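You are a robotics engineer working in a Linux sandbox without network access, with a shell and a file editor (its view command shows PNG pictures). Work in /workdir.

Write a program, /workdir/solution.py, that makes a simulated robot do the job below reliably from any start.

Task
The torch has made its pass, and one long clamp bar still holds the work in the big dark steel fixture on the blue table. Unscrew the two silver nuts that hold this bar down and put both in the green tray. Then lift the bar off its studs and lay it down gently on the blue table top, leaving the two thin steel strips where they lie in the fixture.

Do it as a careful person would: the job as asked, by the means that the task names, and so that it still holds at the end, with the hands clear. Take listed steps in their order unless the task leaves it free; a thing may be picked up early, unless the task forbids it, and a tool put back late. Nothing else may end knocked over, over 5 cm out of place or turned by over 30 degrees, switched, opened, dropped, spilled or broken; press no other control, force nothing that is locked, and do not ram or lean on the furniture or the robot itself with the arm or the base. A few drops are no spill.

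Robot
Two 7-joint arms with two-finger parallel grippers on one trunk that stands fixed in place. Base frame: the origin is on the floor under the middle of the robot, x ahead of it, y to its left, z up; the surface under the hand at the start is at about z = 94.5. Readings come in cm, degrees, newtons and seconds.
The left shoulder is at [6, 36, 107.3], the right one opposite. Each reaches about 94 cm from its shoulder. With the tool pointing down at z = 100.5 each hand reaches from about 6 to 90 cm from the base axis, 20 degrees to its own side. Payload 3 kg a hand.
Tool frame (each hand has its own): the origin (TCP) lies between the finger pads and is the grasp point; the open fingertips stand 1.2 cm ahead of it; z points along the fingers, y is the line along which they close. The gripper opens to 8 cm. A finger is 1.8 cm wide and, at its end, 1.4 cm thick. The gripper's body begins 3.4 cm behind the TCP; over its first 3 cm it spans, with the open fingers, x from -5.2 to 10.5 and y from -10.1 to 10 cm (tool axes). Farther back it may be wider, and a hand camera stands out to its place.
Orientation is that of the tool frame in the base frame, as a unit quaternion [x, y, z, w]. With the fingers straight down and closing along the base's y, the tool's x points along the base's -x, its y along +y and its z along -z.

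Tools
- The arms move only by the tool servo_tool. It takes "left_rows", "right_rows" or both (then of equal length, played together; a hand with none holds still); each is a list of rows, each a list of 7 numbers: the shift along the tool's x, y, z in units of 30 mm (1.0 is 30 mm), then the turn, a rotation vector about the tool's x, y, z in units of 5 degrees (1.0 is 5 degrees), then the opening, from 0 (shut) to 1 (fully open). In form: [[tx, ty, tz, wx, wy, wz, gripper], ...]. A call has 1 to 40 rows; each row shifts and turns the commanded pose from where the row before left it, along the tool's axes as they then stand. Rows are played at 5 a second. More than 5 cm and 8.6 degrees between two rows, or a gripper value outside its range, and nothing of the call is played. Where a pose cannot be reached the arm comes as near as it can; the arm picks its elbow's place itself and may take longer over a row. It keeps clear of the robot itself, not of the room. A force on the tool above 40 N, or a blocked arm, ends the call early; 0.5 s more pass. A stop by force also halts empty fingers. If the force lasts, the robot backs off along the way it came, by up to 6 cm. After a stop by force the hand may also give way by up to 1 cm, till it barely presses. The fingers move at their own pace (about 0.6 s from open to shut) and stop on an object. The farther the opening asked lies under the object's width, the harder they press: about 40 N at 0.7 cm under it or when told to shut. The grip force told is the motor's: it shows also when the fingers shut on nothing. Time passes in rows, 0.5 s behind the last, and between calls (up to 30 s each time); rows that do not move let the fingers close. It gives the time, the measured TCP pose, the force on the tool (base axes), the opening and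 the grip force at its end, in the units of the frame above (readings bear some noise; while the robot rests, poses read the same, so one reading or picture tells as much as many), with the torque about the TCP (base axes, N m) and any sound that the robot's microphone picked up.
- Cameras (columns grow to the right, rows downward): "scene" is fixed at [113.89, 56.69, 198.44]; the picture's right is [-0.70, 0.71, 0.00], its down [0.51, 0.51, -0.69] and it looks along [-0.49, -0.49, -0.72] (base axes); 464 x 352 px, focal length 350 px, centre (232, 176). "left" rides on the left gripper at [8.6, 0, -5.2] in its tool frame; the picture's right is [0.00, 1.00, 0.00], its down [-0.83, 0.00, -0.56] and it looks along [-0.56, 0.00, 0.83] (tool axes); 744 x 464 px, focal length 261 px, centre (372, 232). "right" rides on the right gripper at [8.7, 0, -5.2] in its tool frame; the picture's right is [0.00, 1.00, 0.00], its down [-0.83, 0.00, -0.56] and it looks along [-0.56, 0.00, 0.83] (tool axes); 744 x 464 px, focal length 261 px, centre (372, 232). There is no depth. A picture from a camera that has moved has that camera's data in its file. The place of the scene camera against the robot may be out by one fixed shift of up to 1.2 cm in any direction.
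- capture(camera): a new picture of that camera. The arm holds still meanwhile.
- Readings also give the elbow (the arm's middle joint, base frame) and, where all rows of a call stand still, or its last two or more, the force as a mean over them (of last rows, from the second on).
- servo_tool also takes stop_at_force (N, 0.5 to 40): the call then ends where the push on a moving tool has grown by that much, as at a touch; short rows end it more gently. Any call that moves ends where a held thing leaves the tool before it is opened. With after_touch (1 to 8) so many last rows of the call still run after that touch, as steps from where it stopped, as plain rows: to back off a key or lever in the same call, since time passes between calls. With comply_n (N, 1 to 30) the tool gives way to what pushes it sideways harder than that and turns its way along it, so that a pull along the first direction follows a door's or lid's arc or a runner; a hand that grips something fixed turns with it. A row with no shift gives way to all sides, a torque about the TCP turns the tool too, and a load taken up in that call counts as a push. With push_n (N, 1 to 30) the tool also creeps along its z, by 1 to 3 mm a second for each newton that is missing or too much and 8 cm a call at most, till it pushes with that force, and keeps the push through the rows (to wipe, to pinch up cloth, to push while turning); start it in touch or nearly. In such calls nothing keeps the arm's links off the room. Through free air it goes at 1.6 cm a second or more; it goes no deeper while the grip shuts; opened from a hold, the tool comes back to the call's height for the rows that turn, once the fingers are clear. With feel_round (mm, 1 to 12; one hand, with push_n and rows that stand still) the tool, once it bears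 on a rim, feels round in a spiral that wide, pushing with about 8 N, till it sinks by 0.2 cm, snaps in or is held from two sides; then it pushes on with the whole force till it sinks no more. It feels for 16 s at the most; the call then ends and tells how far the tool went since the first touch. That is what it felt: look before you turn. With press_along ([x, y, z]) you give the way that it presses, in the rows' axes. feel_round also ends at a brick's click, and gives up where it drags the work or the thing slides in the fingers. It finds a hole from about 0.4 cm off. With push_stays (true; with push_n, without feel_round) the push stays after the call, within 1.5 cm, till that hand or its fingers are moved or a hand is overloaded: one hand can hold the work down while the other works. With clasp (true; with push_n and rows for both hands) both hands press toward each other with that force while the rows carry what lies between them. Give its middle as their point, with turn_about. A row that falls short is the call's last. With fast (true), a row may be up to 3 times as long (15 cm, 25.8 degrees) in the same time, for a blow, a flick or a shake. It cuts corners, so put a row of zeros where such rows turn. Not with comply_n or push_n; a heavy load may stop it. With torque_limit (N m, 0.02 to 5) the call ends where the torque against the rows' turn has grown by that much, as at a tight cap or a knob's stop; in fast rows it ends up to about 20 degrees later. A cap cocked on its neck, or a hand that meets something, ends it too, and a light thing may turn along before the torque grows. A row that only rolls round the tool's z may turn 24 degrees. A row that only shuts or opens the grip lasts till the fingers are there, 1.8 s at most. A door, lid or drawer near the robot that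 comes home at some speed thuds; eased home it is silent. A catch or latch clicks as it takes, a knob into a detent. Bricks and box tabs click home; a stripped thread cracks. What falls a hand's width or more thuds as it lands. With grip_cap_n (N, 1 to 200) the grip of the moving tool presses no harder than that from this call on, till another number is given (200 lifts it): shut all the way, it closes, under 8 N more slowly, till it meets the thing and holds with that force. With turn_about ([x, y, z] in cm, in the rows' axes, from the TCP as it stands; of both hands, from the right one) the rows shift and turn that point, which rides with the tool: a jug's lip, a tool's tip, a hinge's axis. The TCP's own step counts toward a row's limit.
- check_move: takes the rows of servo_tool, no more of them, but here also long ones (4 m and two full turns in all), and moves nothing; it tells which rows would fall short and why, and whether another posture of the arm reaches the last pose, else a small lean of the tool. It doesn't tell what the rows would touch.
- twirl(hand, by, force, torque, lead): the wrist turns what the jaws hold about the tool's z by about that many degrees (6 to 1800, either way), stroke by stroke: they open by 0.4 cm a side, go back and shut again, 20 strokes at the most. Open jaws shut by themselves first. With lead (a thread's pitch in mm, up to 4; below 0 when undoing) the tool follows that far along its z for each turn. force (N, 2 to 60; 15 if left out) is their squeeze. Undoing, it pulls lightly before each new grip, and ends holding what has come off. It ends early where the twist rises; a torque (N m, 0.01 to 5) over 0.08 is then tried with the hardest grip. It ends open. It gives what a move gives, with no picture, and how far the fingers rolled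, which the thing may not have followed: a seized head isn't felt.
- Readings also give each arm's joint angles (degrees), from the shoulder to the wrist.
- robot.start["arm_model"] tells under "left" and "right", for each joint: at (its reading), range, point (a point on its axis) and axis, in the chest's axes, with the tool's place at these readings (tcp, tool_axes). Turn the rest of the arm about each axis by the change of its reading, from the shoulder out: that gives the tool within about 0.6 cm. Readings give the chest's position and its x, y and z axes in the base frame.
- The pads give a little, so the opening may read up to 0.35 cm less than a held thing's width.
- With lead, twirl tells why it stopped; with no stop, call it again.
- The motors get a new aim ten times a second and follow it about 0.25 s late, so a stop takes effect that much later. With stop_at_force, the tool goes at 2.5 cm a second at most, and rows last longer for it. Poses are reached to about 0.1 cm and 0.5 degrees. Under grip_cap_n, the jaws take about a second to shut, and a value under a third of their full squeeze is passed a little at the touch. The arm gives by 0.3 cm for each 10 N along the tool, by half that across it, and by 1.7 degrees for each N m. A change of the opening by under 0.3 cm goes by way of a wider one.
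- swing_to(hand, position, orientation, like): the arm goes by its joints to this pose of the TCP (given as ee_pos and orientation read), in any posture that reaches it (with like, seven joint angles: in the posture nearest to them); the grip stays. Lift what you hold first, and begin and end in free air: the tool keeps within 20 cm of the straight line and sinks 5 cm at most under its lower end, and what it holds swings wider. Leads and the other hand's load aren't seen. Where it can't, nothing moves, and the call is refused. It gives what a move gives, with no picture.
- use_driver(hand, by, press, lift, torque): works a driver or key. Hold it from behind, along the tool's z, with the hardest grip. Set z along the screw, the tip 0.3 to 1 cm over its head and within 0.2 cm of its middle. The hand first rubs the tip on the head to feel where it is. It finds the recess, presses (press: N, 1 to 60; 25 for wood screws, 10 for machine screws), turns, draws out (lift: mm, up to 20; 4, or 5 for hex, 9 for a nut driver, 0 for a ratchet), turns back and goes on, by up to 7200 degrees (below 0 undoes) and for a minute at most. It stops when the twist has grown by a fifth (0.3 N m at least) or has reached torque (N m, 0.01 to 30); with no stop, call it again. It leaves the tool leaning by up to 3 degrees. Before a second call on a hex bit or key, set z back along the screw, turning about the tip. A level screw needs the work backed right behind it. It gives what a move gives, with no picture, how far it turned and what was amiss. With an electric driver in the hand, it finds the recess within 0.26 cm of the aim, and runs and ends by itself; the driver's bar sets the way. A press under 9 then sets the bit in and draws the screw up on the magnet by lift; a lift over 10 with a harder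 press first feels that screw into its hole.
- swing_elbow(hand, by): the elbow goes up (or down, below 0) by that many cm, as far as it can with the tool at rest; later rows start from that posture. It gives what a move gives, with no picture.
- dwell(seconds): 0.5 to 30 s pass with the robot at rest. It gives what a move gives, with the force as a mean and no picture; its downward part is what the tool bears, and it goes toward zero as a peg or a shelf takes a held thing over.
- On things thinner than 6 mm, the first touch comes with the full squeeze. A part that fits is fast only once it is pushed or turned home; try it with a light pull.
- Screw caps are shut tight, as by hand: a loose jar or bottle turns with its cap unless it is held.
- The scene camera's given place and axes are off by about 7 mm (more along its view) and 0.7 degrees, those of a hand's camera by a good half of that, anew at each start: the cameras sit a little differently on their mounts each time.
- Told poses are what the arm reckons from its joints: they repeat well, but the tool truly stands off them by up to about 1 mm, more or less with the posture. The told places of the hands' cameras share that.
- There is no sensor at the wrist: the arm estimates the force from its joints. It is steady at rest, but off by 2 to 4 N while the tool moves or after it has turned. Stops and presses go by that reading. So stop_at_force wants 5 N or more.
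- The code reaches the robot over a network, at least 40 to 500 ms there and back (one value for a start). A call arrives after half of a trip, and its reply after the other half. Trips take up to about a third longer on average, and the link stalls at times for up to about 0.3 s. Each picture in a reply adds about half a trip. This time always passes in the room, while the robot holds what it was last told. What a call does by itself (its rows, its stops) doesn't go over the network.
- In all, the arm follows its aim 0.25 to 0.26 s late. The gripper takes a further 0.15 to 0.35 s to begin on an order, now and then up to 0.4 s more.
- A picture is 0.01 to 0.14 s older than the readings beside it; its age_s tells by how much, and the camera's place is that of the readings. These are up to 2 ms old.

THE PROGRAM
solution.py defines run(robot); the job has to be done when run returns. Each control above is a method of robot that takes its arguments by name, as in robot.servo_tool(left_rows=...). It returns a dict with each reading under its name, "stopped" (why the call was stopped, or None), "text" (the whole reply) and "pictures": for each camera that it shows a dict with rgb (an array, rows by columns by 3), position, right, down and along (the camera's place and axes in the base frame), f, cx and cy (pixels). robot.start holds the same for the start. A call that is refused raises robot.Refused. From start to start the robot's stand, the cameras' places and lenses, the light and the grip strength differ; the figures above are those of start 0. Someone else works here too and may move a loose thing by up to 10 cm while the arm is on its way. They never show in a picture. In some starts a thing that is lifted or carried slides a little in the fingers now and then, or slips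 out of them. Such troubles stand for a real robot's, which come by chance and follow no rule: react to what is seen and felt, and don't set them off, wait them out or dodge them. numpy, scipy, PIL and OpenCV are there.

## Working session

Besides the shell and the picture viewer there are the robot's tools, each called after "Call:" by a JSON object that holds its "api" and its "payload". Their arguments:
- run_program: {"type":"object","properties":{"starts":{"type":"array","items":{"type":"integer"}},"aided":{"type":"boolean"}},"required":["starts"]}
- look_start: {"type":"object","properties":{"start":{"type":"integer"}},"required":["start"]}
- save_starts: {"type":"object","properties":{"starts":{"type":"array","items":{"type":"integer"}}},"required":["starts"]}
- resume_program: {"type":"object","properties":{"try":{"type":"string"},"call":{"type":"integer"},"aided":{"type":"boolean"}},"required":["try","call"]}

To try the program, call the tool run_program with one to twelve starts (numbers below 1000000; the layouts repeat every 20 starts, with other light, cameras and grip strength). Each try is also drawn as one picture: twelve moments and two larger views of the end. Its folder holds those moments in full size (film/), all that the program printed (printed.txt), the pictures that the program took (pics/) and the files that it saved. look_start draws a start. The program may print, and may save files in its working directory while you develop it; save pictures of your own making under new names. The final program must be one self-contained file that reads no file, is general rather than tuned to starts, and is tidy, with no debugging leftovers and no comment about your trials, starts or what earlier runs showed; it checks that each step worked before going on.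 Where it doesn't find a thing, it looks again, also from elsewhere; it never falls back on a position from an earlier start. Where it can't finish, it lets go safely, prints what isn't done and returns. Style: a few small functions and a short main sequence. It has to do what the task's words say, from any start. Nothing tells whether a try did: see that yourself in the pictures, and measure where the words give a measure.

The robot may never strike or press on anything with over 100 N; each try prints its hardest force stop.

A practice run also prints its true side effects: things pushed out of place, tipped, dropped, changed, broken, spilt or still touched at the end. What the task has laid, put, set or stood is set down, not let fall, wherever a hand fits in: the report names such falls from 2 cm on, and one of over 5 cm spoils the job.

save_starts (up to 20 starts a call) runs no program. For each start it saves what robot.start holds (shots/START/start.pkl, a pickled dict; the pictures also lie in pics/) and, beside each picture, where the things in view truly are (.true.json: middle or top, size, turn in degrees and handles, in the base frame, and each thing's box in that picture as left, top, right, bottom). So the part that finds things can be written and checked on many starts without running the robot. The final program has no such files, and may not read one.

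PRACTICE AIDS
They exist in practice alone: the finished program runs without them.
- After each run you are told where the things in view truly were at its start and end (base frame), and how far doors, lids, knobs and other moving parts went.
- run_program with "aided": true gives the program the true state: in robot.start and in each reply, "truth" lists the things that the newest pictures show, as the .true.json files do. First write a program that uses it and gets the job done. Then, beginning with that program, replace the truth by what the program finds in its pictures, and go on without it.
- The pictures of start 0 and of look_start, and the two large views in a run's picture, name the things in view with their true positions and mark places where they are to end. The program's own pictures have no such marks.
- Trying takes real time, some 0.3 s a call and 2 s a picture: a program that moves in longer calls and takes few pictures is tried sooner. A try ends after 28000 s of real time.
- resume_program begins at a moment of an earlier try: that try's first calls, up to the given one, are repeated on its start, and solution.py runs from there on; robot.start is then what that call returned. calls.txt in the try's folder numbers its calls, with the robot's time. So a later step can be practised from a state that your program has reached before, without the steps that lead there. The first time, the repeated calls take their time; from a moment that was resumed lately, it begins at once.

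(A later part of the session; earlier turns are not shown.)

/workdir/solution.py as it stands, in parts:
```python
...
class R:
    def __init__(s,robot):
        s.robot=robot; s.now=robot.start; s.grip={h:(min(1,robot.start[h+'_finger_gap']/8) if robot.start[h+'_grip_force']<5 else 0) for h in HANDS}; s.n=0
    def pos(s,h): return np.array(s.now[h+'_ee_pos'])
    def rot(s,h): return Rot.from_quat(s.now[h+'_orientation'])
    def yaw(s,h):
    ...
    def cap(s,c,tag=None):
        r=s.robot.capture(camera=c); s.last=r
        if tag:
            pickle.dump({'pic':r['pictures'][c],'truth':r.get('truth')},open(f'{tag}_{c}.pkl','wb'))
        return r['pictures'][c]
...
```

View /workdir/m0.png

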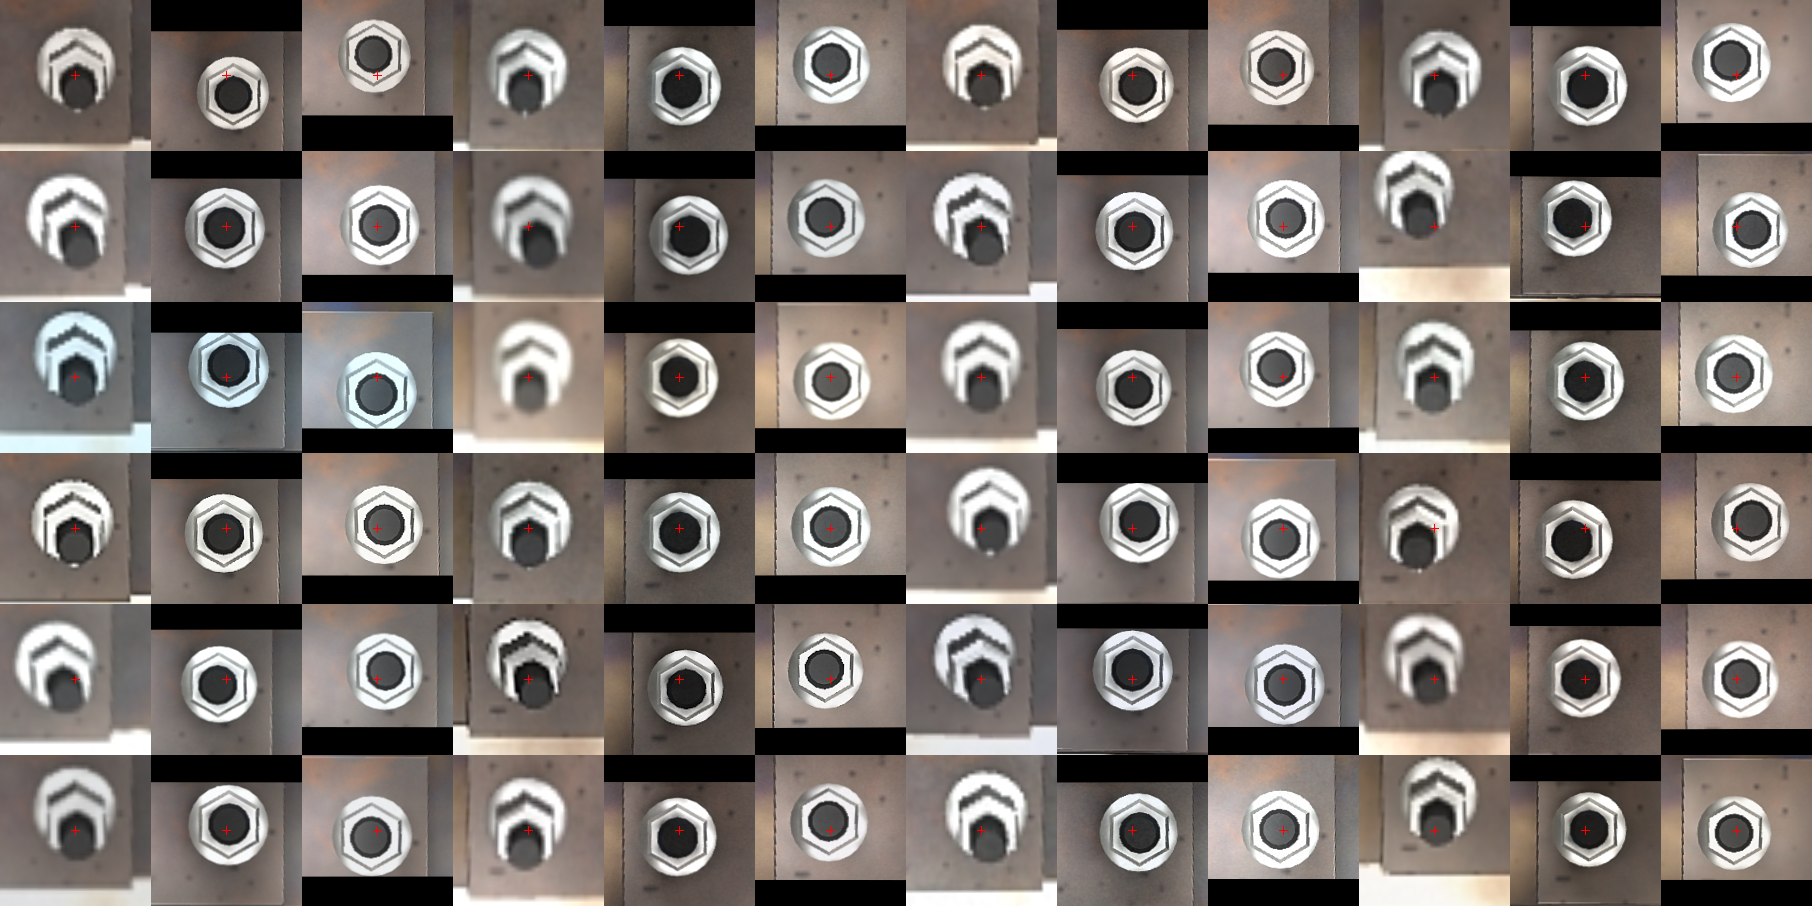

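View /workdir/m1.png

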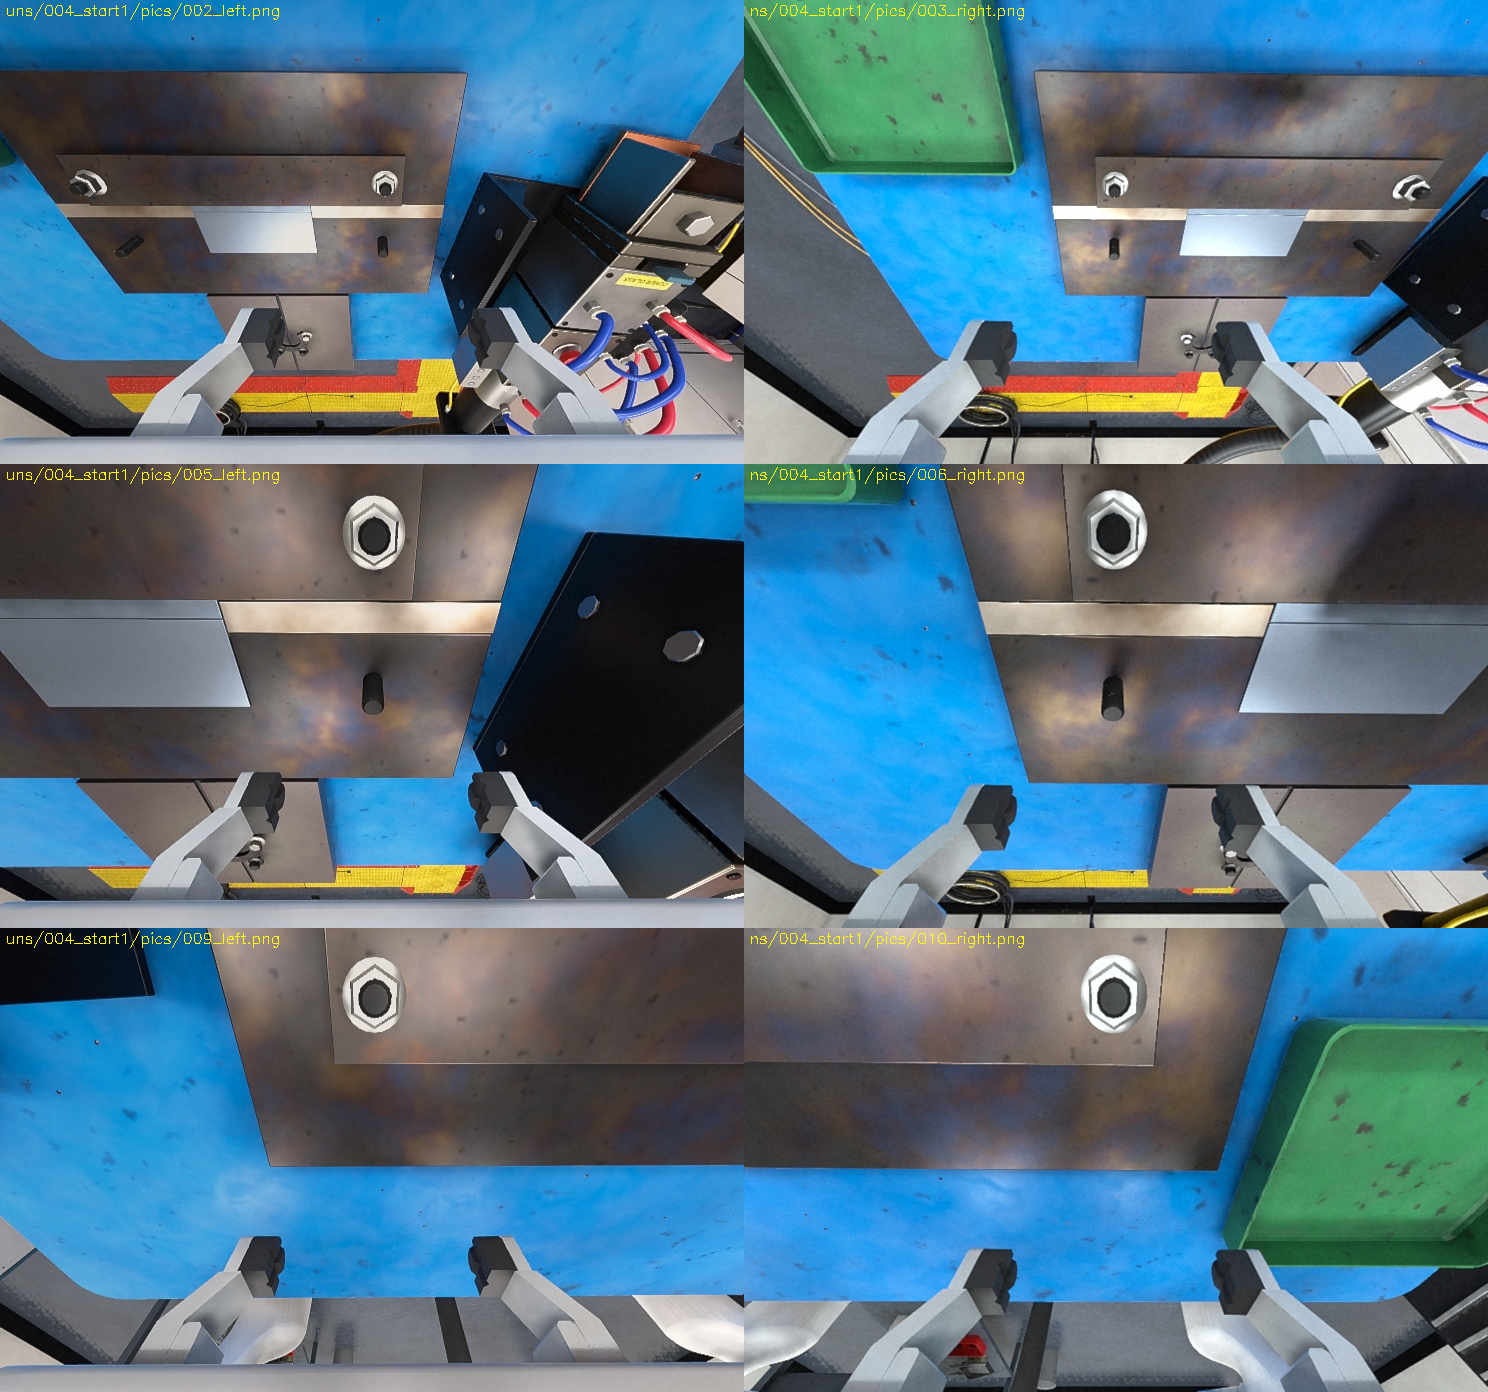

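```bash
cd /workdir; cat > det.py <<'E'
import pickle,numpy as np,cv2,time
FLANGE_R=1.5
def plan_view(picture, centre, half, z, cell):
    xs, ys = (c + cell*np.arange(-round(h/cell), round(h/cell)+1) for c,h in zip(centre,half))
    places=np.stack(np.meshgrid(xs,ys,[z],indexing='ij'),-1)[:,:,0]
    rays=places-picture['position']
    scale=picture['f']/np.maximum(rays@picture['along'],1e-3)
    u=picture['cx']+scale*(rays@picture['right'])-.5
    v=picture['cy']+scale*(rays@picture['down'])-.5
    H,W=picture['rgb'].shape[:2]
    seen=(u>=0)&(u<=W-1)&(v>=0)&(v<=0.68*H)
    rgb=cv2.remap(picture['rgb'],u.astype('f4'),v.astype('f4'),cv2.INTER_LINEAR,borderMode=cv2.BORDER_REPLICATE)
    return rgb.astype('f4'),seen,places
def nuts_in(picture,centre,half,z,cell=0.1,thr=0.0):
    rgb,seen,places=plan_view(picture,centre,half,z,cell)
    grey=rgb.min(2)
    n=round(3/cell); x,y=np.mgrid[-n:n+1,-n:n+1]*cell; r=np.hypot(x,y); sector=(np.arctan2(y,x)*4/np.pi)//1%8
    mean=lambda m: cv2.filter2D(grey,-1,(m/m.sum()).astype('f4'),borderType=cv2.BORDER_REPLICATE)
    ring=mean((r>0.75)&(r<FLANGE_R))
    around=np.sort([mean((r>2.0)&(r<2.8)&(sector==k)) for k in range(8)],axis=0)[-2]
    score=(ring-around)*seen
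    peaks=(score==cv2.dilate(score,np.ones((2*n+1,)*2)))&(score>thr)
    out=[]
    for i,j in np.argwhere(peaks):
        k=round(0.7/cell); w=np.s_[max(i-k,0):i+k+1,max(j-k,0):j+k+1]
        wt=np.maximum(ring[w]-(ring[w].max()-0.05*score[i,j]),0)
        out.append((float(score[i,j]),np.tensordot(wt,places[w],2)/wt.sum()))
    return sorted(out,key=lambda o:-o[0])
if __name__=='__main__':
  for i in range(1,13):
    for h in ('left','right'):
        e={}
        for t in ('look','a','b'):
            D=pickle.load(open(f'runs/004_start{i}/{t}_{h}.pkl','rb'))
            n=[x['centre'] for x in D['truth'] if x['name']=='flange nut']; n=np.array((max if h=='left' else min)(n,key=lambda c:c[1]))
            t0=time.time()
            c=nuts_in(D['pic'],(60,D['pic']['position'][1]),(22,20),99.0) if t=='look' else nuts_in(D['pic'],n,(6,6),99)
            d=[np.hypot(*(p-n)[:2]) for s,p in c]; k=int(np.argmin(d))
            e[t]=(c[k][1]-n)[:2]
            o=[(round(s),np.round(p[:2]).tolist()) for m,(s,p) in enumerate(c) if m!=k][:1]
            print(i,h[0],t,round(c[k][0]),np.round(e[t],2),o,end=' | ') if t=='look' else print(round(c[k][0]),[x[0] for x in o],end=' ')
        print('avg',np.round((e['a']+e['b'])/2,2))
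E
python3 det.py
```

```text
1 l look 68 [-0.1   0.05] [(44, [57.0, 23.0])] | 80 [31] 52 [11] avg [-0.04  0.07]
1 r look 59 [0.13 0.02] [(59, [57.0, -24.0])] | 74 [37] 56 [] avg [0.02 0.19]
2 l look 72 [-0.16 -0.19] [(58, [62.0, 28.0])] | 83 [34] 42 [] avg [-0.02  0.1 ]
2 r look 70 [-0.11  0.24] [(54, [62.0, -19.0])] | 80 [39] 52 [] avg [0.02 0.24]
3 l look 54 [-0.76  0.02] [(44, [61.0, 24.0])] | 40 [29] 24 [14] avg [-0.89 -0.24]
3 r look 52 [-0.3  0.2] [(37, [62.0, -24.0])] | 79 [43] 54 [] avg [0.1  0.15]
4 l look 72 [-0.15 -0.09] [(53, [57.0, 23.0])] | 81 [33] 41 [] avg [0.02 0.15]
4 r look 57 [-0.04  0.2 ] [(58, [57.0, -24.0])] | 67 [41] 47 [] avg [0.09 0.19]
5 l look 75 [-0.4  -0.68] [(59, [61.0, 28.0])] | 96 [40] 54 [] avg [-0.07  0.03]
5 r look 63 [-0.54  0.05] [(58, [61.0, -19.0])] | 78 [35] 56 [] avg [-0.02  0.11]
6 l look 64 [-0.66 -0.01] [(53, [61.0, 24.0])] | 77 [39] 36 [] avg [0.01 0.01]
6 r look 43 [-0.18 -0.03] [(45, [62.0, -24.0])] | 77 [39] 55 [] avg [-0.02  0.05]
7 l look 81 [-0.23  0.09] [(51, [57.0, 23.0])] | 85 [32] 53 [1] avg [ 0.04 -0.01]
7 r look 57 [0.21 0.35] [(65, [57.0, -24.0])] | 75 [43] 50 [] avg [-0.04  0.09]
8 l look 67 [-0.21 -0.2 ] [(63, [62.0, 28.0])] | 90 [38] 35 [] avg [-0.08  0.17]
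8 r look 71 [-1.23 -0.71] [(53, [60.0, -20.0])] | 87 [37] 58 [0] avg [-0.09  0.14]
9 l look 72 [-0.35  0.02] [(56, [61.0, 24.0])] | 85 [34] 54 [12] avg [ 0.03 -0.08]
9 r look 44 [-0.33  0.06] [(48, [61.0, -24.0])] | 72 [43] 48 [] avg [0.02 0.07]
10 l look 86 [-0.6   0.33] [(55, [56.0, 24.0])] | 80 [41] 40 [] avg [0.08 0.15]
10 r look 54 [ 0.18 -0.51] [(62, [57.0, -25.0])] | 75 [34] 58 [] avg [0.11 0.19]
11 l look 62 [-0.71 -0.18] [(57, [61.0, 28.0])] | 81 [43] 33 [9] avg [-0.1   0.13]
11 r look 70 [-0.72 -0.32] [(64, [61.0, -20.0])] | 80 [37] 65 [] avg [-0.02  0.12]
12 l look 65 [-0.47  0.21] [(51, [61.0, 24.0])] | 76 [32] 30 [] avg [0.02 0.12]
12 r look 46 [-1.    0.22] [(54, [61.0, -24.0])] | 77 [39] 61 [0] avg [0.04 0.1 ]
```

```bash
cd /workdir; python3 - <<'E'
s=open('det.py').read()
a=s.index('def nuts_in'); b=s.index("if __name__")
s=s[:a]+'''def nuts_in(picture,centre,half,z,cell=0.1,thr=0.0):
    rgb,seen,places=plan_view(picture,centre,half,z,cell)
    grey=cv2.GaussianBlur(rgb.min(2),(0,0),0.1/cell)
    gx,gy=np.gradient(grey,cell)
    weight=seen/np.sqrt(gx**2+gy**2+SOFT**2)
    n=round(2/cell); x,y=np.mgrid[-n:n+1,-n:n+1]*cell; r=np.hypot(x,y)+1e-6
    def circle(radius):
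        band=np.exp(-0.5*((r-radius)/0.08)**2); band/=band.sum()*r
        return -sum(cv2.filter2D(g*weight,-1,band*d,borderType=cv2.BORDER_CONSTANT) for g,d in ((gx,x),(gy,y)))
    score=np.max([circle(q) for q in (1.4,1.5,1.6,1.7)],axis=0)
    if CORE: score=score-CORE*np.min([circle(q) for q in (0.7,0.8)],axis=0)
    peaks=(score==cv2.dilate(score,np.ones((2*n+1,)*2)))&(score>thr)
    return sorted([(100*float(score[i,j]),places[i,j]) for i,j in np.argwhere(peaks)],key=lambda o:-o[0])
import sys
SOFT=float(sys.argv[1]); CORE=float(sys.argv[2])
'''+s[b:]
s=s.replace("(6,6),99)","(6,6),98.5,0.04)").replace("(22,20),99.0","(22,20),98.5")
open('det.py','w').write(s)
E
python3 det.py 40 0; python3 det.py 40 0.5 | cut -d'|' -f2 | paste - -
```

```text
1 l look 71 [0.3  0.04] [(60, [75.0, 0.0])] | 94 [40] 79 [36] avg [-0.04  0.12]
1 r look 71 [ 0.4  -0.06] [(60, [42.0, -25.0])] | 83 [48] 77 [46] avg [0.02 0.22]
2 l look 75 [ 0.4  -0.02] [(66, [62.0, 29.0])] | 94 [45] 82 [38] avg [0.   0.06]
2 r look 74 [0.4  0.32] [(60, [62.0, -20.0])] | 95 [45] 75 [42] avg [0.02 0.22]
3 l look 73 [-0.2   0.07] [(59, [46.0, 27.0])] | 76 [50] 61 [41] avg [0.1  0.08]
3 r look 70 [0.1  0.23] [(68, [62.0, -25.0])] | 87 [49] 77 [45] avg [0.08 0.18]
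4 l look 73 [ 0.2  -0.06] [(46, [42.0, 26.0])] | 95 [42] 82 [38] avg [0.02 0.14]
4 r look 73 [0.3  0.07] [(60, [42.0, -25.0])] | 85 [47] 72 [45] avg [0.06 0.18]
5 l look 76 [ 0.1  -0.55] [(59, [47.0, 31.0])] | 94 [47] 85 [38] avg [-0.08  0.04]
5 r look 75 [0.  0.2] [(51, [61.0, -20.0])] | 91 [46] 73 [40] avg [-0.02  0.14]
6 l look 75 [-0.1   0.02] [(58, [61.0, 24.0])] | 94 [45] 77 [35] avg [0. 0.]
6 r look 68 [0.3  0.01] [(60, [62.0, -25.0])] | 84 [49] 76 [43] avg [-0.04  0.08]
7 l look 73 [0.1  0.09] [(59, [75.0, 0.0])] | 94 [43] 81 [37] avg [0.04 0.  ]
7 r look 72 [0.4  0.32] [(65, [57.0, -25.0])] | 87 [51] 76 [45] avg [-0.04  0.08]
8 l look 76 [ 0.3  -0.08] [(56, [47.0, 31.0])] | 96 [44] 80 [43] avg [-0.08  0.14]
8 r look 75 [-0.8  -0.63] [(54, [60.0, -21.0])] | 86 [46] 77 [46] avg [-0.08  0.2 ]
9 l look 77 [0.1  0.05] [(54, [47.0, 26.0])] | 94 [43] 83 [41] avg [ 0.04 -0.06]
9 r look 70 [0.1  0.08] [(59, [61.0, -25.0])] | 83 [51] 75 [49] avg [0.  0.1]
10 l look 76 [-0.1   0.45] [(57, [57.0, 24.0])] | 91 [46] 81 [39] avg [0.08 0.14]
10 r look 71 [ 0.5 -0.6] [(58, [57.0, -26.0])] | 83 [44] 75 [42] avg [0.1  0.18]
11 l look 73 [-0.1   0.01] [(56, [46.0, 32.0])] | 94 [46] 81 [35] avg [-0.08  0.08]
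11 r look 77 [-0.2  -0.25] [(65, [61.0, -20.0])] | 85 [44] 77 [45] avg [-0.02  0.16]
12 l look 74 [0.1  0.23] [(57, [46.0, 27.0])] | 96 [42] 76 [41] avg [0.   0.12]
12 r look 71 [-0.6   0.19] [(57, [61.0, -25.0])] | 89 [46] 74 [42] avg [0.04 0.16]
 141 [47] 121 [32] avg [-0.04  0.08]	 127 [38] 107 [43] avg [0.02 0.16]
 138 [41] 117 [36] avg [0.   0.02]	 141 [35] 101 [10] avg [0.02 0.18]
 114 [45] 88 [27] avg [0.1  0.04]	 133 [47] 110 [] avg [0.08 0.12]
 140 [40] 119 [36] avg [0.04 0.1 ]	 126 [36] 93 [44] avg [0.06 0.12]
 141 [42] 131 [33] avg [-0.06  0.02]	 139 [36] 93 [9] avg [-0.02  0.06]
 139 [45] 106 [23] avg [ 0.   -0.04]	 129 [35] 101 [41] avg [-0.02  0.02]
 142 [47] 124 [33] avg [0.04 0.  ]	 128 [37] 99 [44] avg [-0.04  0.  ]
 141 [44] 117 [38] avg [-0.06  0.12]	 130 [38] 116 [42] avg [-0.08  0.12]
 142 [43] 126 [27] avg [ 0.04 -0.08]	 126 [33] 105 [44] avg [0.   0.02]
 134 [45] 116 [35] avg [0.08 0.12]	 121 [37] 108 [40] avg [0.1  0.12]
 134 [47] 113 [25] avg [-0.06  0.04]	 129 [46] 113 [41] avg [-0.02  0.08]
 140 [43] 108 [26] avg [0.04 0.08]	 135 [36] 109 [] avg [0.04 0.1 ]
```

```bash
cd /workdir; python3 - <<'E'
s=open('det.py').read()
a=s.index('def nuts_in'); b=s.index("import sys")
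s=s[:a]+'''def nuts_in(picture,centre,half,z,cell=0.1,thr=0.0):
    rgb,seen,places=plan_view(picture,centre,half,z,cell)
    grey=cv2.GaussianBlur(rgb.min(2),(0,0),0.1/cell)
    gx,gy=np.gradient(grey,cell)
    weight=seen/np.sqrt(gx**2+gy**2+SOFT**2)
    n=round(2/cell); x,y=np.mgrid[-n:n+1,-n:n+1]*cell; r=np.hypot(x,y)+1e-6
    sector=(np.arctan2(y,x)*3/np.pi)//1%6
    def arc(radius,part):
        band=np.exp(-0.5*((r-radius)/0.08)**2)*part; band/=band.sum()*r
        return -sum(cv2.filter2D(g*weight,-1,band*d,borderType=cv2.BORDER_CONSTANT) for g,d in ((gx,x),(gy,y)))
    arcs=np.sort([[arc(q,sector==k) for k in range(6)] for q in (1.5,1.65,1.8)],axis=1)
    score=(arcs.mean(1)*(1-CORE)+CORE*arcs[:,:2].mean(1)).max(0)
    peaks=(score==cv2.dilate(score,np.ones((2*n+1,)*2)))&(score>thr)
    return sorted([(100*float(score[i,j]),places[i,j]) for i,j in np.argwhere(peaks)],key=lambda o:-o[0])
'''+s[b:]
open('det.py','w').write(s)
E
time python3 det.py 30 0.7
```

```text
1 l look 38 [0.4  0.14] [(46, [75.0, 19.0])] | 83 [42] 66 [40] avg [-0.04  0.1 ]
1 r look 37 [ 0.3  -0.06] [(58, [42.0, -25.0])] | 77 [51] 68 [45] avg [0.02 0.28]
2 l look 50 [ 0.4  -0.02] [(44, [47.0, 31.0])] | 91 [39] 66 [43] avg [0.   0.06]
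2 r look 45 [0.4  0.32] [(49, [41.0, -22.0])] | 90 [51] 66 [39] avg [0.02 0.22]
3 l look 39 [-0.3   0.07] [(51, [64.0, 14.0])] | 53 [48] 39 [42] avg [-0.02  0.06]
3 r look 37 [0.   0.23] [(46, [42.0, -15.0])] | 84 [55] 69 [42] avg [0.08 0.22]
4 l look 43 [ 0.1  -0.16] [(45, [76.0, 19.0])] | 91 [48] 72 [44] avg [0.04 0.12]
4 r look 40 [0.2  0.07] [(56, [42.0, -25.0])] | 71 [50] 61 [42] avg [0.06 0.18]
5 l look 49 [ 0.   -0.55] [(48, [47.0, 31.0])] | 96 [46] 79 [44] avg [-0.06  0.06]
5 r look 50 [0.  0.1] [(50, [41.0, -22.0])] | 91 [50] 52 [43] avg [0.06 0.18]
6 l look 49 [-0.1   0.02] [(49, [61.0, 23.0])] | 88 [46] 60 [38] avg [ 0.02 -0.02]
6 r look 31 [0.3  0.01] [(44, [76.0, -36.0])] | 79 [52] 69 [45] avg [-0.04  0.14]
7 l look 42 [0.   0.09] [(44, [42.0, 11.0])] | 94 [45] 62 [41] avg [0.   0.02]
7 r look 37 [0.3  0.32] [(51, [42.0, -25.0])] | 79 [55] 69 [46] avg [-0.04  0.12]
8 l look 52 [ 0.3  -0.08] [(43, [45.0, 35.0])] | 93 [42] 69 [49] avg [-0.04  0.14]
8 r look 44 [-0.9  -0.63] [(51, [41.0, -23.0])] | 74 [49] 64 [44] avg [-0.08  0.26]
9 l look 48 [0.1  0.05] [(44, [43.0, 1.0])] | 96 [46] 69 [45] avg [ 0.04 -0.04]
9 r look 39 [0.2  0.08] [(42, [76.0, -35.0])] | 76 [55] 68 [48] avg [0.02 0.12]
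10 l look 58 [-0.1   0.45] [(47, [76.0, 19.0])] | 81 [50] 66 [43] avg [0.12 0.14]
10 r look 36 [ 0.3 -0.6] [(52, [42.0, -25.0])] | 80 [37] 70 [43] avg [0.1  0.22]
11 l look 47 [-0.2   0.01] [(43, [46.0, 32.0])] | 89 [41] 63 [37] avg [-0.08  0.08]
11 r look 53 [-0.3  -0.25] [(53, [41.0, -22.0])] | 82 [48] 71 [44] avg [-0.02  0.2 ]
12 l look 43 [0.   0.23] [(46, [45.0, 30.0])] | 91 [46] 66 [46] avg [0.02 0.14]
12 r look 40 [-0.6   0.19] [(39, [40.0, -25.0])] | 75 [51] 57 [39] avg [0.04 0.14]
real	0m23.179s
user	0m22.966s
sys	0m0.304s
```

```bash
cd /workdir; cat > det2.py <<'E'
import pickle,numpy as np,cv2,itertools
from det import plan_view
def score_map(picture,centre,half,z,cell,SOFT,HP,CORE):
    rgb,seen,places=plan_view(picture,centre,half,z,cell)
    grey=cv2.GaussianBlur(rgb.min(2),(0,0),0.1/cell)
    if HP: grey-=cv2.GaussianBlur(grey,(0,0),HP/cell)
    gx,gy=np.gradient(grey,cell)
    weight=seen/np.sqrt(gx**2+gy**2+SOFT**2)
    n=round(2.2/cell); x,y=np.mgrid[-n:n+1,-n:n+1]*cell; r=np.hypot(x,y)+1e-6
    def circle(radius):
        band=np.exp(-0.5*((r-radius)/0.08)**2); band/=band.sum()*r
        return -sum(cv2.filter2D(g*weight,-1,band*d,borderType=cv2.BORDER_CONSTANT) for g,d in ((gx,x),(gy,y)))
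    score=np.max([circle(q) for q in (1.5,1.65,1.8)],axis=0)
    if CORE: score=score+CORE*cv2.dilate(-circle(0.75),np.ones((round(1.0/cell)*2+1,)*2))
    peaks=(score==cv2.dilate(score,np.ones((2*n+1,)*2)))&(score>0.05)
    return sorted([(100*float(score[i,j]),places[i,j]) for i,j in np.argwhere(peaks)],key=lambda o:-o[0])
data=[]
for i in range(1,13):
  for h in ('left','right'):
    for t in ('look','a','b'):
        D=pickle.load(open(f'runs/004_start{i}/{t}_{h}.pkl','rb'))
        n=[x['centre'] for x in D['truth'] if x['name']=='flange nut']; n=np.array((max if h=='left' else min)(n,key=lambda c:c[1]))
        data.append((t,D['pic'],n))
for SOFT,HP,CORE in itertools.product((25,60,150),(0,0.4),(0,0.5)):
    R={'look':([],[]),'a':([],[])}; e=[]
    for t,p,n in data:
        c=score_map(p,(60,p['position'][1]),(22,20),98.5,0.1,SOFT,HP,CORE) if t=='look' else score_map(p,n,(8,8),98.5,0.05,SOFT,HP,CORE)
        d=[np.hypot(*(q-n)[:2]) for s,q in c]; k=int(np.argmin(d)); key='look' if t=='look' else 'a'
        R[key][0].append(c[k][0]); R[key][1].append(max([s for m,(s,q) in enumerate(c) if m!=k]+[0]))
        if t!='look': e.append((c[k][1]-n)[:2])
    e=np.array(e).reshape(-1,2,2).mean(1)
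    print(SOFT,HP,CORE,{k:(round(min(a)),round(np.median(a)),round(max(b)),round(min(np.array(a)/np.maximum(b,1)),2)) for k,(a,b) in R.items()},e.mean(0).round(2),abs(e).max(0).round(2))
E
sed -i 's/^SOFT=float.*/SOFT=30;CORE=0/' det.py; python3 det2.py
```

```text
25 0 0 {'look': (69, 74, 70, np.float64(1.02)), 'a': (59, 84, 81, np.float64(0.95))} [0.01 0.12] [0.1  0.25]
25 0 0.5 {'look': (106, 113, 87, np.float64(1.32)), 'a': (78, 123, 84, np.float64(1.14))} [0.01 0.12] [0.1  0.25]
25 0.4 0 {'look': (67, 73, 48, np.float64(1.51)), 'a': (58, 74, 46, np.float64(1.62))} [0.01 0.1 ] [0.1  0.22]
25 0.4 0.5 {'look': (95, 102, 78, np.float64(1.29)), 'a': (76, 93, 55, np.float64(1.56))} [0.02 0.1 ] [0.25 0.22]
60 0 0 {'look': (66, 71, 60, np.float64(1.12)), 'a': (55, 80, 61, np.float64(1.38))} [0.   0.11] [0.1  0.22]
60 0 0.5 {'look': (103, 108, 65, np.float64(1.68)), 'a': (75, 118, 65, np.float64(1.67))} [0.   0.11] [0.1  0.22]
60 0.4 0 {'look': (63, 68, 40, np.float64(1.67)), 'a': (54, 71, 37, np.float64(2.1))} [0.01 0.1 ] [0.18 0.22]
60 0.4 0.5 {'look': (90, 98, 58, np.float64(1.69)), 'a': (71, 90, 44, np.float64(2.05))} [0.01 0.1 ] [0.18 0.22]
150 0 0 {'look': (56, 63, 46, np.float64(1.24)), 'a': (46, 71, 39, np.float64(2.03))} [0.01 0.09] [0.1 0.2]
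150 0 0.5 {'look': (89, 97, 50, np.float64(1.89)), 'a': (66, 105, 46, np.float64(2.22))} [0.01 0.09] [0.1 0.2]
150 0.4 0 {'look': (49, 56, 32, np.float64(1.89)), 'a': (43, 62, 27, np.float64(2.65))} [0.02 0.08] [0.23 0.2 ]
150 0.4 0.5 {'look': (79, 85, 42, np.float64(2.03)), 'a': (56, 80, 33, np.float64(2.5))} [0.02 0.08] [0.23 0.2 ]
```

```bash
cd /workdir; python3 - <<'E'
s=open('det2.py').read()
s=s[:s.index('for SOFT,HP')]
s=s.replace("score=np.max([circle(q) for q in (1.5,1.65,1.8)],axis=0)","score=HP2*np.max([circle(q) for q in (1.5,1.65,1.8)],axis=0)").replace("cv2.dilate(-circle(0.75),np.ones((round(1.0/cell)*2+1,)*2))","np.max([-circle(q) for q in (0.7,0.8,0.9)],axis=0)")
exec(s)
for HP2,CORE in ((1,0),(1,1),(0,1)):
    e=[];sc=[]
    for t,p,n in data:
        if t=='look': continue
        c=score_map(p,n,(4,4),98.5,0.04,100,0.4,CORE); e.append((c[0][1]-n)[:2]); sc.append(c[0][0])
    e=np.array(e).reshape(-1,2,2,2).mean(2)
    print(HP2,CORE,min(sc),e.mean(0).round(2).tolist(),e.std(0).round(2).tolist(),abs(e).max(0).round(2).tolist())
E
```

```text
1 0 48.794347047805786 [[-0.01, 0.05], [0.03, 0.12]] [[0.05, 0.07], [0.07, 0.05]] [[0.1, 0.12], [0.18, 0.2]]
1 1 113.56253623962402 [[0.01, 0.02], [0.0, 0.04]] [[0.05, 0.07], [0.06, 0.06]] [[0.08, 0.12], [0.12, 0.12]]
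0 1 78.50725054740906 [[0.01, 0.01], [-0.0, 0.0]] [[0.06, 0.06], [0.06, 0.06]] [[0.1, 0.12], [0.12, 0.1]]
```

```bash
cd /workdir; cat > core.py <<'E'
"""Put the clamp bar's two nuts in the green tray, then lay the bar on the blue table.

Lengths are in cm, angles in degrees and forces in N, all in the base frame.
"""
import itertools

import cv2
import numpy as np
from scipy.spatial.transform import Rotation

HANDS = ("left", "right")
SIDE = {"left": 1, "right": -1}
TABLE_Z = 94.5
FULL_GAP = 8.0
TIP = 1.2                      # the fingertips stand this far below the TCP
NUT_HANG = TIP + 0.5           # a held nut's underside hangs this far below the TCP
FLANGE_RADII = (1.5, 1.65, 1.8)
STUD_RADII = (0.7, 0.8, 0.9)
STUD_SPACING = 37.6
PITCH_MM = 2.0
BAR_SIZE = np.array([7.0, 42.5])
BAR_TOP, STUD_TOP, TRAY_RIM = TABLE_Z + 3.8, TABLE_Z + 6.2, TABLE_Z + 4.0


class Unfinished(Exception):
    """A step has failed and cannot be put right."""


def upright(yaw):
    return Rotation.from_euler("z", yaw, degrees=True) * Rotation.from_quat([0, 1, 0, 0])


def heading(yaw):
    return np.array([np.cos(np.radians(yaw)), np.sin(np.radians(yaw))])


class Arms:
    """Both hands, held upright and driven to places in the base frame."""

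    def __init__(self, robot):
        self.robot, self.reading = robot, robot.start
        self.opening = {hand: FULL_GAP for hand in HANDS}
        self.camera_shift = {hand: np.zeros(3) for hand in HANDS}

    def place(self, hand):
        return np.array(self.reading[hand + "_ee_pos"])

    def turn(self, hand):
        return Rotation.from_quat(self.reading[hand + "_orientation"])

    def yaw(self, hand):
        """The hand's yaw, counted within the range of its wrist."""
        x, y, _ = self.turn(hand).apply([-1, 0, 0])
        middle = -60 * SIDE[hand]
        return middle + (np.degrees(np.arctan2(y, x)) - middle + 180) % 360 - 180

    def gap(self, hand):
        return self.reading[hand + "_finger_gap"]

    def holds(self, hand, least=1.0):
        return self.opening[hand] == 0 and self.gap(hand) > least

    def play(self, rows, **options):
        self.reading = self.robot.servo_tool(
            **{hand + "_rows": np.asarray(r, float).tolist() for hand, r in rows.items()}, **options)
        return self.reading["stopped"]

    def move(self, goals, step=3.0, **options):
        """Go straight to {hand: (x, y, z, yaw)}; tells why the move was stopped, if it was."""
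        ways = {h: np.subtract(goal, [*self.place(h), self.yaw(h)]) for h, goal in goals.items()}
        need = max(max(np.linalg.norm(w[:3]) / step, abs(w[3]) / 7) for w in ways.values())
        count = int(np.clip(np.ceil(need), 1, 40))
        rows = {}
        for hand, way in ways.items():
            yaws = self.yaw(hand) + way[3] * np.arange(1, count + 1) / count
            turns = [self.turn(hand)] + [upright(yaw) for yaw in yaws]
            rows[hand] = [[*a.inv().apply(way[:3] / count) / 3, *(a.inv() * b).as_rotvec(degrees=True) / 5,
                           self.opening[hand] / FULL_GAP] for a, b in zip(turns, turns[1:])]
        return self.play(rows, **options)

    def to_height(self, hands, z, **options):
        return self.move({h: (*self.place(h)[:2], z, self.yaw(h)) for h in hands}, **options)

    def touch_down(self, hands, lowest):
        self.to_height(hands, lowest, step=0.25, stop_at_force=8)
        return np.mean([self.place(h)[2] for h in hands])

    def jaws(self, hands, opening):
        self.opening.update({hand: opening for hand in hands})
        self.play({hand: [[0] * 6 + [opening / FULL_GAP]] * 3 for hand in hands})

    def look(self, hand):
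        picture = dict(self.robot.capture(camera=hand)["pictures"][hand])
        picture["position"] = picture["position"] + self.turn(hand).apply(self.camera_shift[hand])
        return picture

    def survey(self, x, y=18):
        self.move({h: (*self.place(h)[:2], max(self.place(h)[2], TABLE_Z + 20), self.yaw(h)) for h in HANDS})
        self.move({h: (x, y * SIDE[h], TABLE_Z + 30, 0) for h in HANDS})
        return {hand: self.look(hand) for hand in HANDS}


def plan_view(picture, centre, half, z, cell):
    """The picture as seen from straight above on the level z: colours, what is in view, places."""
    xs, ys = (c + cell * np.arange(-round(half / cell), round(half / cell) + 1) for c in centre[:2])
    places = np.stack(np.meshgrid(xs, ys, [z], indexing="ij"), -1)[:, :, 0]
    rays = places - picture["position"]
    scale = picture["f"] / np.maximum(rays @ picture["along"], 1e-3)
    u = (picture["cx"] - 0.5 + scale * (rays @ picture["right"])).astype("f4")
    v = (picture["cy"] - 0.5 + scale * (rays @ picture["down"])).astype("f4")
    height, width = picture["rgb"].shape[:2]
    seen = (u >= 0) & (u <= width - 1) & (v >= 0) & (v <= height - 1)
    rgb = cv2.remap(picture["rgb"], u, v, cv2.INTER_LINEAR, borderMode=cv2.BORDER_REPLICATE)
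    return rgb.astype("f4"), seen, places[..., :2]


def discs(picture, centre, half, z, radii, sign=1, cell=0.1):
    """Middles of bright (sign 1) or dark (sign -1) discs on the level z, the clearest first."""
    rgb, seen, places = plan_view(picture, centre, half, z, cell)
    grey = cv2.GaussianBlur(rgb.min(2), (0, 0), 0.1 / cell)
    slopes = np.array(np.gradient(grey - cv2.GaussianBlur(grey, (0, 0), 0.4 / cell), cell))
    slopes *= -sign * seen / np.sqrt((slopes ** 2).sum(0) + 100 ** 2)
    n = round(2.2 / cell)
    offsets = np.mgrid[-n:n + 1, -n:n + 1] * cell
    r = np.hypot(*offsets) + 1e-6
    bands = [np.exp(-0.5 * ((r - radius) / 0.08) ** 2) for radius in radii]
    score = np.max([sum(cv2.filter2D(slope, -1, band / band.sum() * offset / r, borderType=cv2.BORDER_CONSTANT)
                        for slope, offset in zip(slopes, offsets)) for band in bands], axis=0)
    peaks = (score == cv2.dilate(score, np.ones(r.shape))) & (score > 0.42)
    return list(places[peaks][np.argsort(-score[peaks])])


def is_blue(rgb):
    r, g, b = np.moveaxis(rgb, -1, 0)
    return (b > 1.5 * r + 15) & (b > g)


def is_green(rgb):
    r, g, b = np.moveaxis(rgb, -1, 0)
    return (g > 1.25 * r + 5) & (g > 1.05 * b)


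def tray_outline(picture):
    rgb, seen, places = plan_view(picture, picture["position"], 60, TRAY_RIM, 0.25)
    green = cv2.morphologyEx((is_green(rgb) & seen).astype("u1"), cv2.MORPH_OPEN, np.ones((5, 5)))
    count, labels, stats, _ = cv2.connectedComponentsWithStats(green)
    if count < 2 or stats[1:, cv2.CC_STAT_AREA].max() * 0.25 ** 2 < 60:
        return None
    return cv2.convexHull(places[labels == 1 + stats[1:, cv2.CC_STAT_AREA].argmax()].astype("f4"))


def middle_of(outline):
    moments = cv2.moments(outline)
    return np.array([moments["m10"], moments["m01"]]) / moments["m00"]


def free_place(pictures, near):
    """The middle of the roomiest patch of bare table for the bar, near the given place."""
    blue = False
    for picture in pictures.values():
        rgb, seen, places = plan_view(picture, near, 60, TABLE_Z, 0.25)
        blue = blue | (is_blue(rgb) & seen)
    blue = cv2.morphologyEx(blue.astype("u1"), cv2.MORPH_CLOSE, np.ones((5, 5)))
    fits = cv2.erode(blue, np.ones(np.round(BAR_SIZE / 0.25).astype(int)), borderValue=0)
    room = cv2.distanceTransform(fits, cv2.DIST_L2, 5) * 0.25
    merit = np.where(room > 2.5, 4 * np.minimum(room, 6) - np.linalg.norm(places - near, axis=2), -np.inf)
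    return places.reshape(-1, 2)[merit.argmax()] if np.isfinite(merit.max()) else None


def find_studs(arms):
    for x in (55, 45, 65):
        pictures = arms.survey(x)
        found = [discs(p, p["position"] + [12, 0, 0], 22, BAR_TOP, FLANGE_RADII) for p in pictures.values()]
        for pair in itertools.product(*found):
            if abs(np.linalg.norm(pair[0] - pair[1]) - STUD_SPACING) < 3:
                studs = centre_on_studs(arms, dict(zip(HANDS, pair)))
                if studs:
                    return studs
    raise Unfinished("the two nuts were not found")


def centre_on_studs(arms, rough):
    """Look down on each stud from opposite sides, which cancels and reveals the camera's mounting error."""
    sights = {hand: [] for hand in HANDS}
    for turn in (0, 180):
        arms.move({h: (*(rough[h] + 7 * heading(turn)), BAR_TOP + 11, -SIDE[h] * turn) for h in HANDS})
        for hand in HANDS:
            found = discs(arms.look(hand), rough[hand], 4, STUD_TOP - 0.5, STUD_RADII, -1, 0.04)
            if not found:
                return None
            sights[hand].append(found[0])
    studs = {hand: np.mean(sights[hand], axis=0) for hand in HANDS}
    for hand in HANDS:
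        arms.camera_shift[hand] += arms.turn(hand).inv().apply([*(studs[hand] - sights[hand][1]), 0])
    return studs


def unscrew(arms, hand, stud, yaw):
    arms.opening[hand] = 5.0
    arms.move({hand: (*stud, BAR_TOP + 10, yaw)})
    arms.to_height([hand], STUD_TOP + 1)
    bar_top = arms.touch_down([hand], BAR_TOP) - TIP
    arms.move({hand: (*stud, bar_top + NUT_HANG, yaw)})
    arms.jaws([hand], 0)
    for _ in range(10):
        arms.reading = arms.robot.twirl(hand=hand, by=-1800, force=40, lead=-PITCH_MM)
        if "come off" in (arms.reading["stopped"] or ""):
            return bar_top
    raise Unfinished("the nut did not come off")


def carry_clear(arms, hand, bar_line):
    here = arms.place(hand)
    if here[0] > bar_line - 6:
        arms.to_height([hand], STUD_TOP + 0.6 + NUT_HANG)
        arms.move({hand: (bar_line - 6, here[1], STUD_TOP + 0.6 + NUT_HANG, arms.yaw(hand))})
    arms.to_height([hand], TRAY_RIM + 0.7 + NUT_HANG)


def set_nut_down(arms, hand):
    arms.touch_down([hand], TABLE_Z + TIP - 0.5)
    arms.jaws([hand], arms.gap(hand) + 2)
    arms.to_height([hand], TABLE_Z + 16)


def to_tray(arms, tray, slot):
    z = TRAY_RIM + 0.7 + NUT_HANG
    aim = tray + [0, slot]
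    for _ in range(4):
        arms.move({"right": (*aim, z, 0)})
        if not arms.holds("right"):
            return
        aim = middle_of(tray_outline(arms.look("right"))) + [0, slot]
        if np.linalg.norm(aim - arms.place("right")[:2]) < 3:
            break
    set_nut_down(arms, "right")


def pick(arms, hand, rough):
    arms.opening[hand] = 5.5
    arms.move({hand: (rough[0] + 7, rough[1], TABLE_Z + 13, 0)})
    nut = discs(arms.look(hand), rough, 6, TABLE_Z + 0.2, FLANGE_RADII, 1, 0.05)[0]
    arms.move({hand: (*nut, TABLE_Z + 9, 0)})
    arms.to_height([hand], TABLE_Z + 4)
    level = arms.touch_down([hand], TABLE_Z + TIP - 0.6) - TIP
    arms.to_height([hand], level + NUT_HANG)
    arms.jaws([hand], 0)


def move_bar(arms, studs, bar_top, goal):
    middle = (studs["left"] + studs["right"]) / 2
    along = (studs["left"] - studs["right"]) / STUD_SPACING
    yaw = np.degrees(np.arctan2(-along[0], along[1]))
    arms.opening = {h: FULL_GAP for h in HANDS}

    def both(at, z):
        return {h: (*(at + 13 * SIDE[h] * along), z, yaw - 90 * SIDE[h]) for h in HANDS}
    arms.move(both(middle, bar_top + 14))
    arms.look("left"), arms.look("right")
    arms.move(both(middle, bar_top + 2.5))
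    z = arms.touch_down(HANDS, bar_top - 1) + 0.15
    arms.to_height(HANDS, z)
    arms.jaws(HANDS, 0)
    arms.look("left"), arms.look("right")
    for at, height, step in ((middle, z + 4.2, 0.6), (middle - [6, 0], z + 4.2, 1), (middle - [8, 0], z + 1, 1), (goal, z + 1, 1.5)):
        arms.move(both(at, height), step=step)
        if not all(arms.holds(h, 6) for h in HANDS):
            arms.look("left"), arms.look("right")
            raise Unfinished("the bar slipped")
    arms.touch_down(HANDS, TABLE_Z + TIP - 0.6)
    arms.look("left"), arms.look("right")
    arms.jaws(HANDS, FULL_GAP)
    arms.to_height(HANDS, TABLE_Z + 20)
    arms.look("left"), arms.look("right")


def run(robot):
    arms = Arms(robot)
    try:
        pictures = arms.survey(32)
        tray = middle_of(tray_outline(pictures["right"]))
        studs = find_studs(arms)
        middle = (studs["left"] + studs["right"]) / 2
        spot = free_place(pictures, middle)
        print(studs, tray, spot)
        arms.move({h: (*studs[h], BAR_TOP + 12, 0) for h in HANDS})
        bar_top = unscrew(arms, "right", studs["right"], 0)
        carry_clear(arms, "right", middle[0])
        to_tray(arms, tray, -4)
        unscrew(arms, "left", studs["left"], 0)
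        carry_clear(arms, "left", middle[0])
        arms.move({"left": (*spot, arms.place("left")[2], 0)})
        set_nut_down(arms, "left")
        arms.survey(32, 24)
        pick(arms, "right", spot)
        carry_clear(arms, "right", middle[0])
        to_tray(arms, tray, 4)
        pictures = arms.survey(32)
        move_bar(arms, studs, bar_top, free_place(pictures, middle))
        arms.survey(32)
        arms.survey(55)
    except Unfinished as problem:
        print("Not done:", problem)
E
cat > shim.py <<'E'


# ---- practice shim
import pickle as _pk
class _Spy:
    def __init__(s, robot):
        s._r=robot; s.start=robot.start; s.Refused=robot.Refused; s.n=0; s.f=open('log.txt','w'); s.k=0
    def __getattr__(s, name):
        fn=getattr(s._r,name)
        def call(**kw):
            r=fn(**kw); s.n+=1
            extra=' | '.join(l for l in r['text'].split('\n') if not l.startswith(('left_','right_','chest','time_s','left joints','right joints')))
            if name=='capture':
                c=kw['camera']; _pk.dump({'pic':r['pictures'][c],'truth':r.get('truth')},open(f'cap{s.n:03d}_{c}.pkl','wb'))
                tr=[(t['name'][:7],t['centre'],t['yaw'],t['tilt']) for t in r.get('truth') or [] if t['name'].startswith(('flange','clamp','green'))]
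                s.f.write(f'{s.n} cap {c} {tr}\n')
            elif name!='check_move':
                for h in ('left','right'):
                    if h+'_rows' in kw or kw.get('hand')==h:
                        x=Rotation.from_quat(r[h+'_orientation']).apply([-1,0,0])
                        s.f.write(f"{s.n} {name[:5]} {h[0]} t{r['time_s']:.0f} {r[h+'_ee_pos']} {np.degrees(np.arctan2(x[1],x[0])):.0f} F{r[h+'_contact_force']} gap {r[h+'_finger_gap']} {r[h+'_grip_force']:.0f} {'T' if 'stop_at_force' in kw else ''} {extra}\n")
            s.f.flush()
            return r
        return call
_run=run
def run(robot):
    _run(_Spy(robot))
E
cat core.py shim.py > solution.py; python3 - <<'E'
import pickle,numpy as np,sys
sys.path.insert(0,'/workdir')
import core,cv2
t=[]
for i in range(1,13):
    P={h:pickle.load(open(f'/workdir/runs/004_start{i}/look_{h}.pkl','rb'))['pic'] for h in core.HANDS}
    o=core.tray_outline(P['right'])
    print(i,core.middle_of(o).round(1),[[q.round(1).tolist() for q in core.discs(p,p['position']+[12,0,0],22,core.BAR_TOP,core.FLANGE_RADII)] for p in P.values()])
    for h in P:
        rgb=P[h]['rgb'].astype('f4'); im=P[h]['rgb'].copy(); im[core.is_blue(rgb)]=(0,0,255); im[core.is_green(rgb)]=(0,255,0); t.append(cv2.resize(im,(372,232)))
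cv2.imwrite('/workdir/m0.png',np.vstack([np.hstack(t[i:i+4]) for i in range(0,24,4)])[:,:,::-1])
E
```

```text
1 [ 43.8 -42.2] [[[52.9, 19.7]], [[53.1, -18.1]]]
2 [ 46.1 -37.6] [[[58.1, 24.6]], [[58.1, -12.6]]]
3 [ 46.4 -42.4] [[[57.5, 19.7]], [[57.9, -17.9]]]
4 [ 44.  -42.4] [[[52.9, 19.5]], [[53.0, -17.9]]]
5 [ 45.9 -37.4] [[[57.8, 24.0]], [[57.7, -12.8]]]
6 [ 46.4 -42.7] [[[57.6, 19.6]], [[58.0, -18.1]]]
7 [ 43.8 -42.2] [[[52.8, 19.8]], [[53.1, -17.7]]]
8 [ 45.7 -38.3] [[[58.0, 24.6]], [[56.9, -13.6]]]
9 [ 46.1 -42.2] [[[57.9, 19.6]], [[57.9, -17.9]]]
10 [ 44.  -42.9] [[[52.5, 20.0]], [[53.1, -18.6]]]
11 [ 45.7 -38. ] [[[57.5, 24.6]], [[57.5, -13.2]]]
12 [ 45.8 -41.5] [[[57.8, 19.8]], [[57.2, -17.8]]]
```

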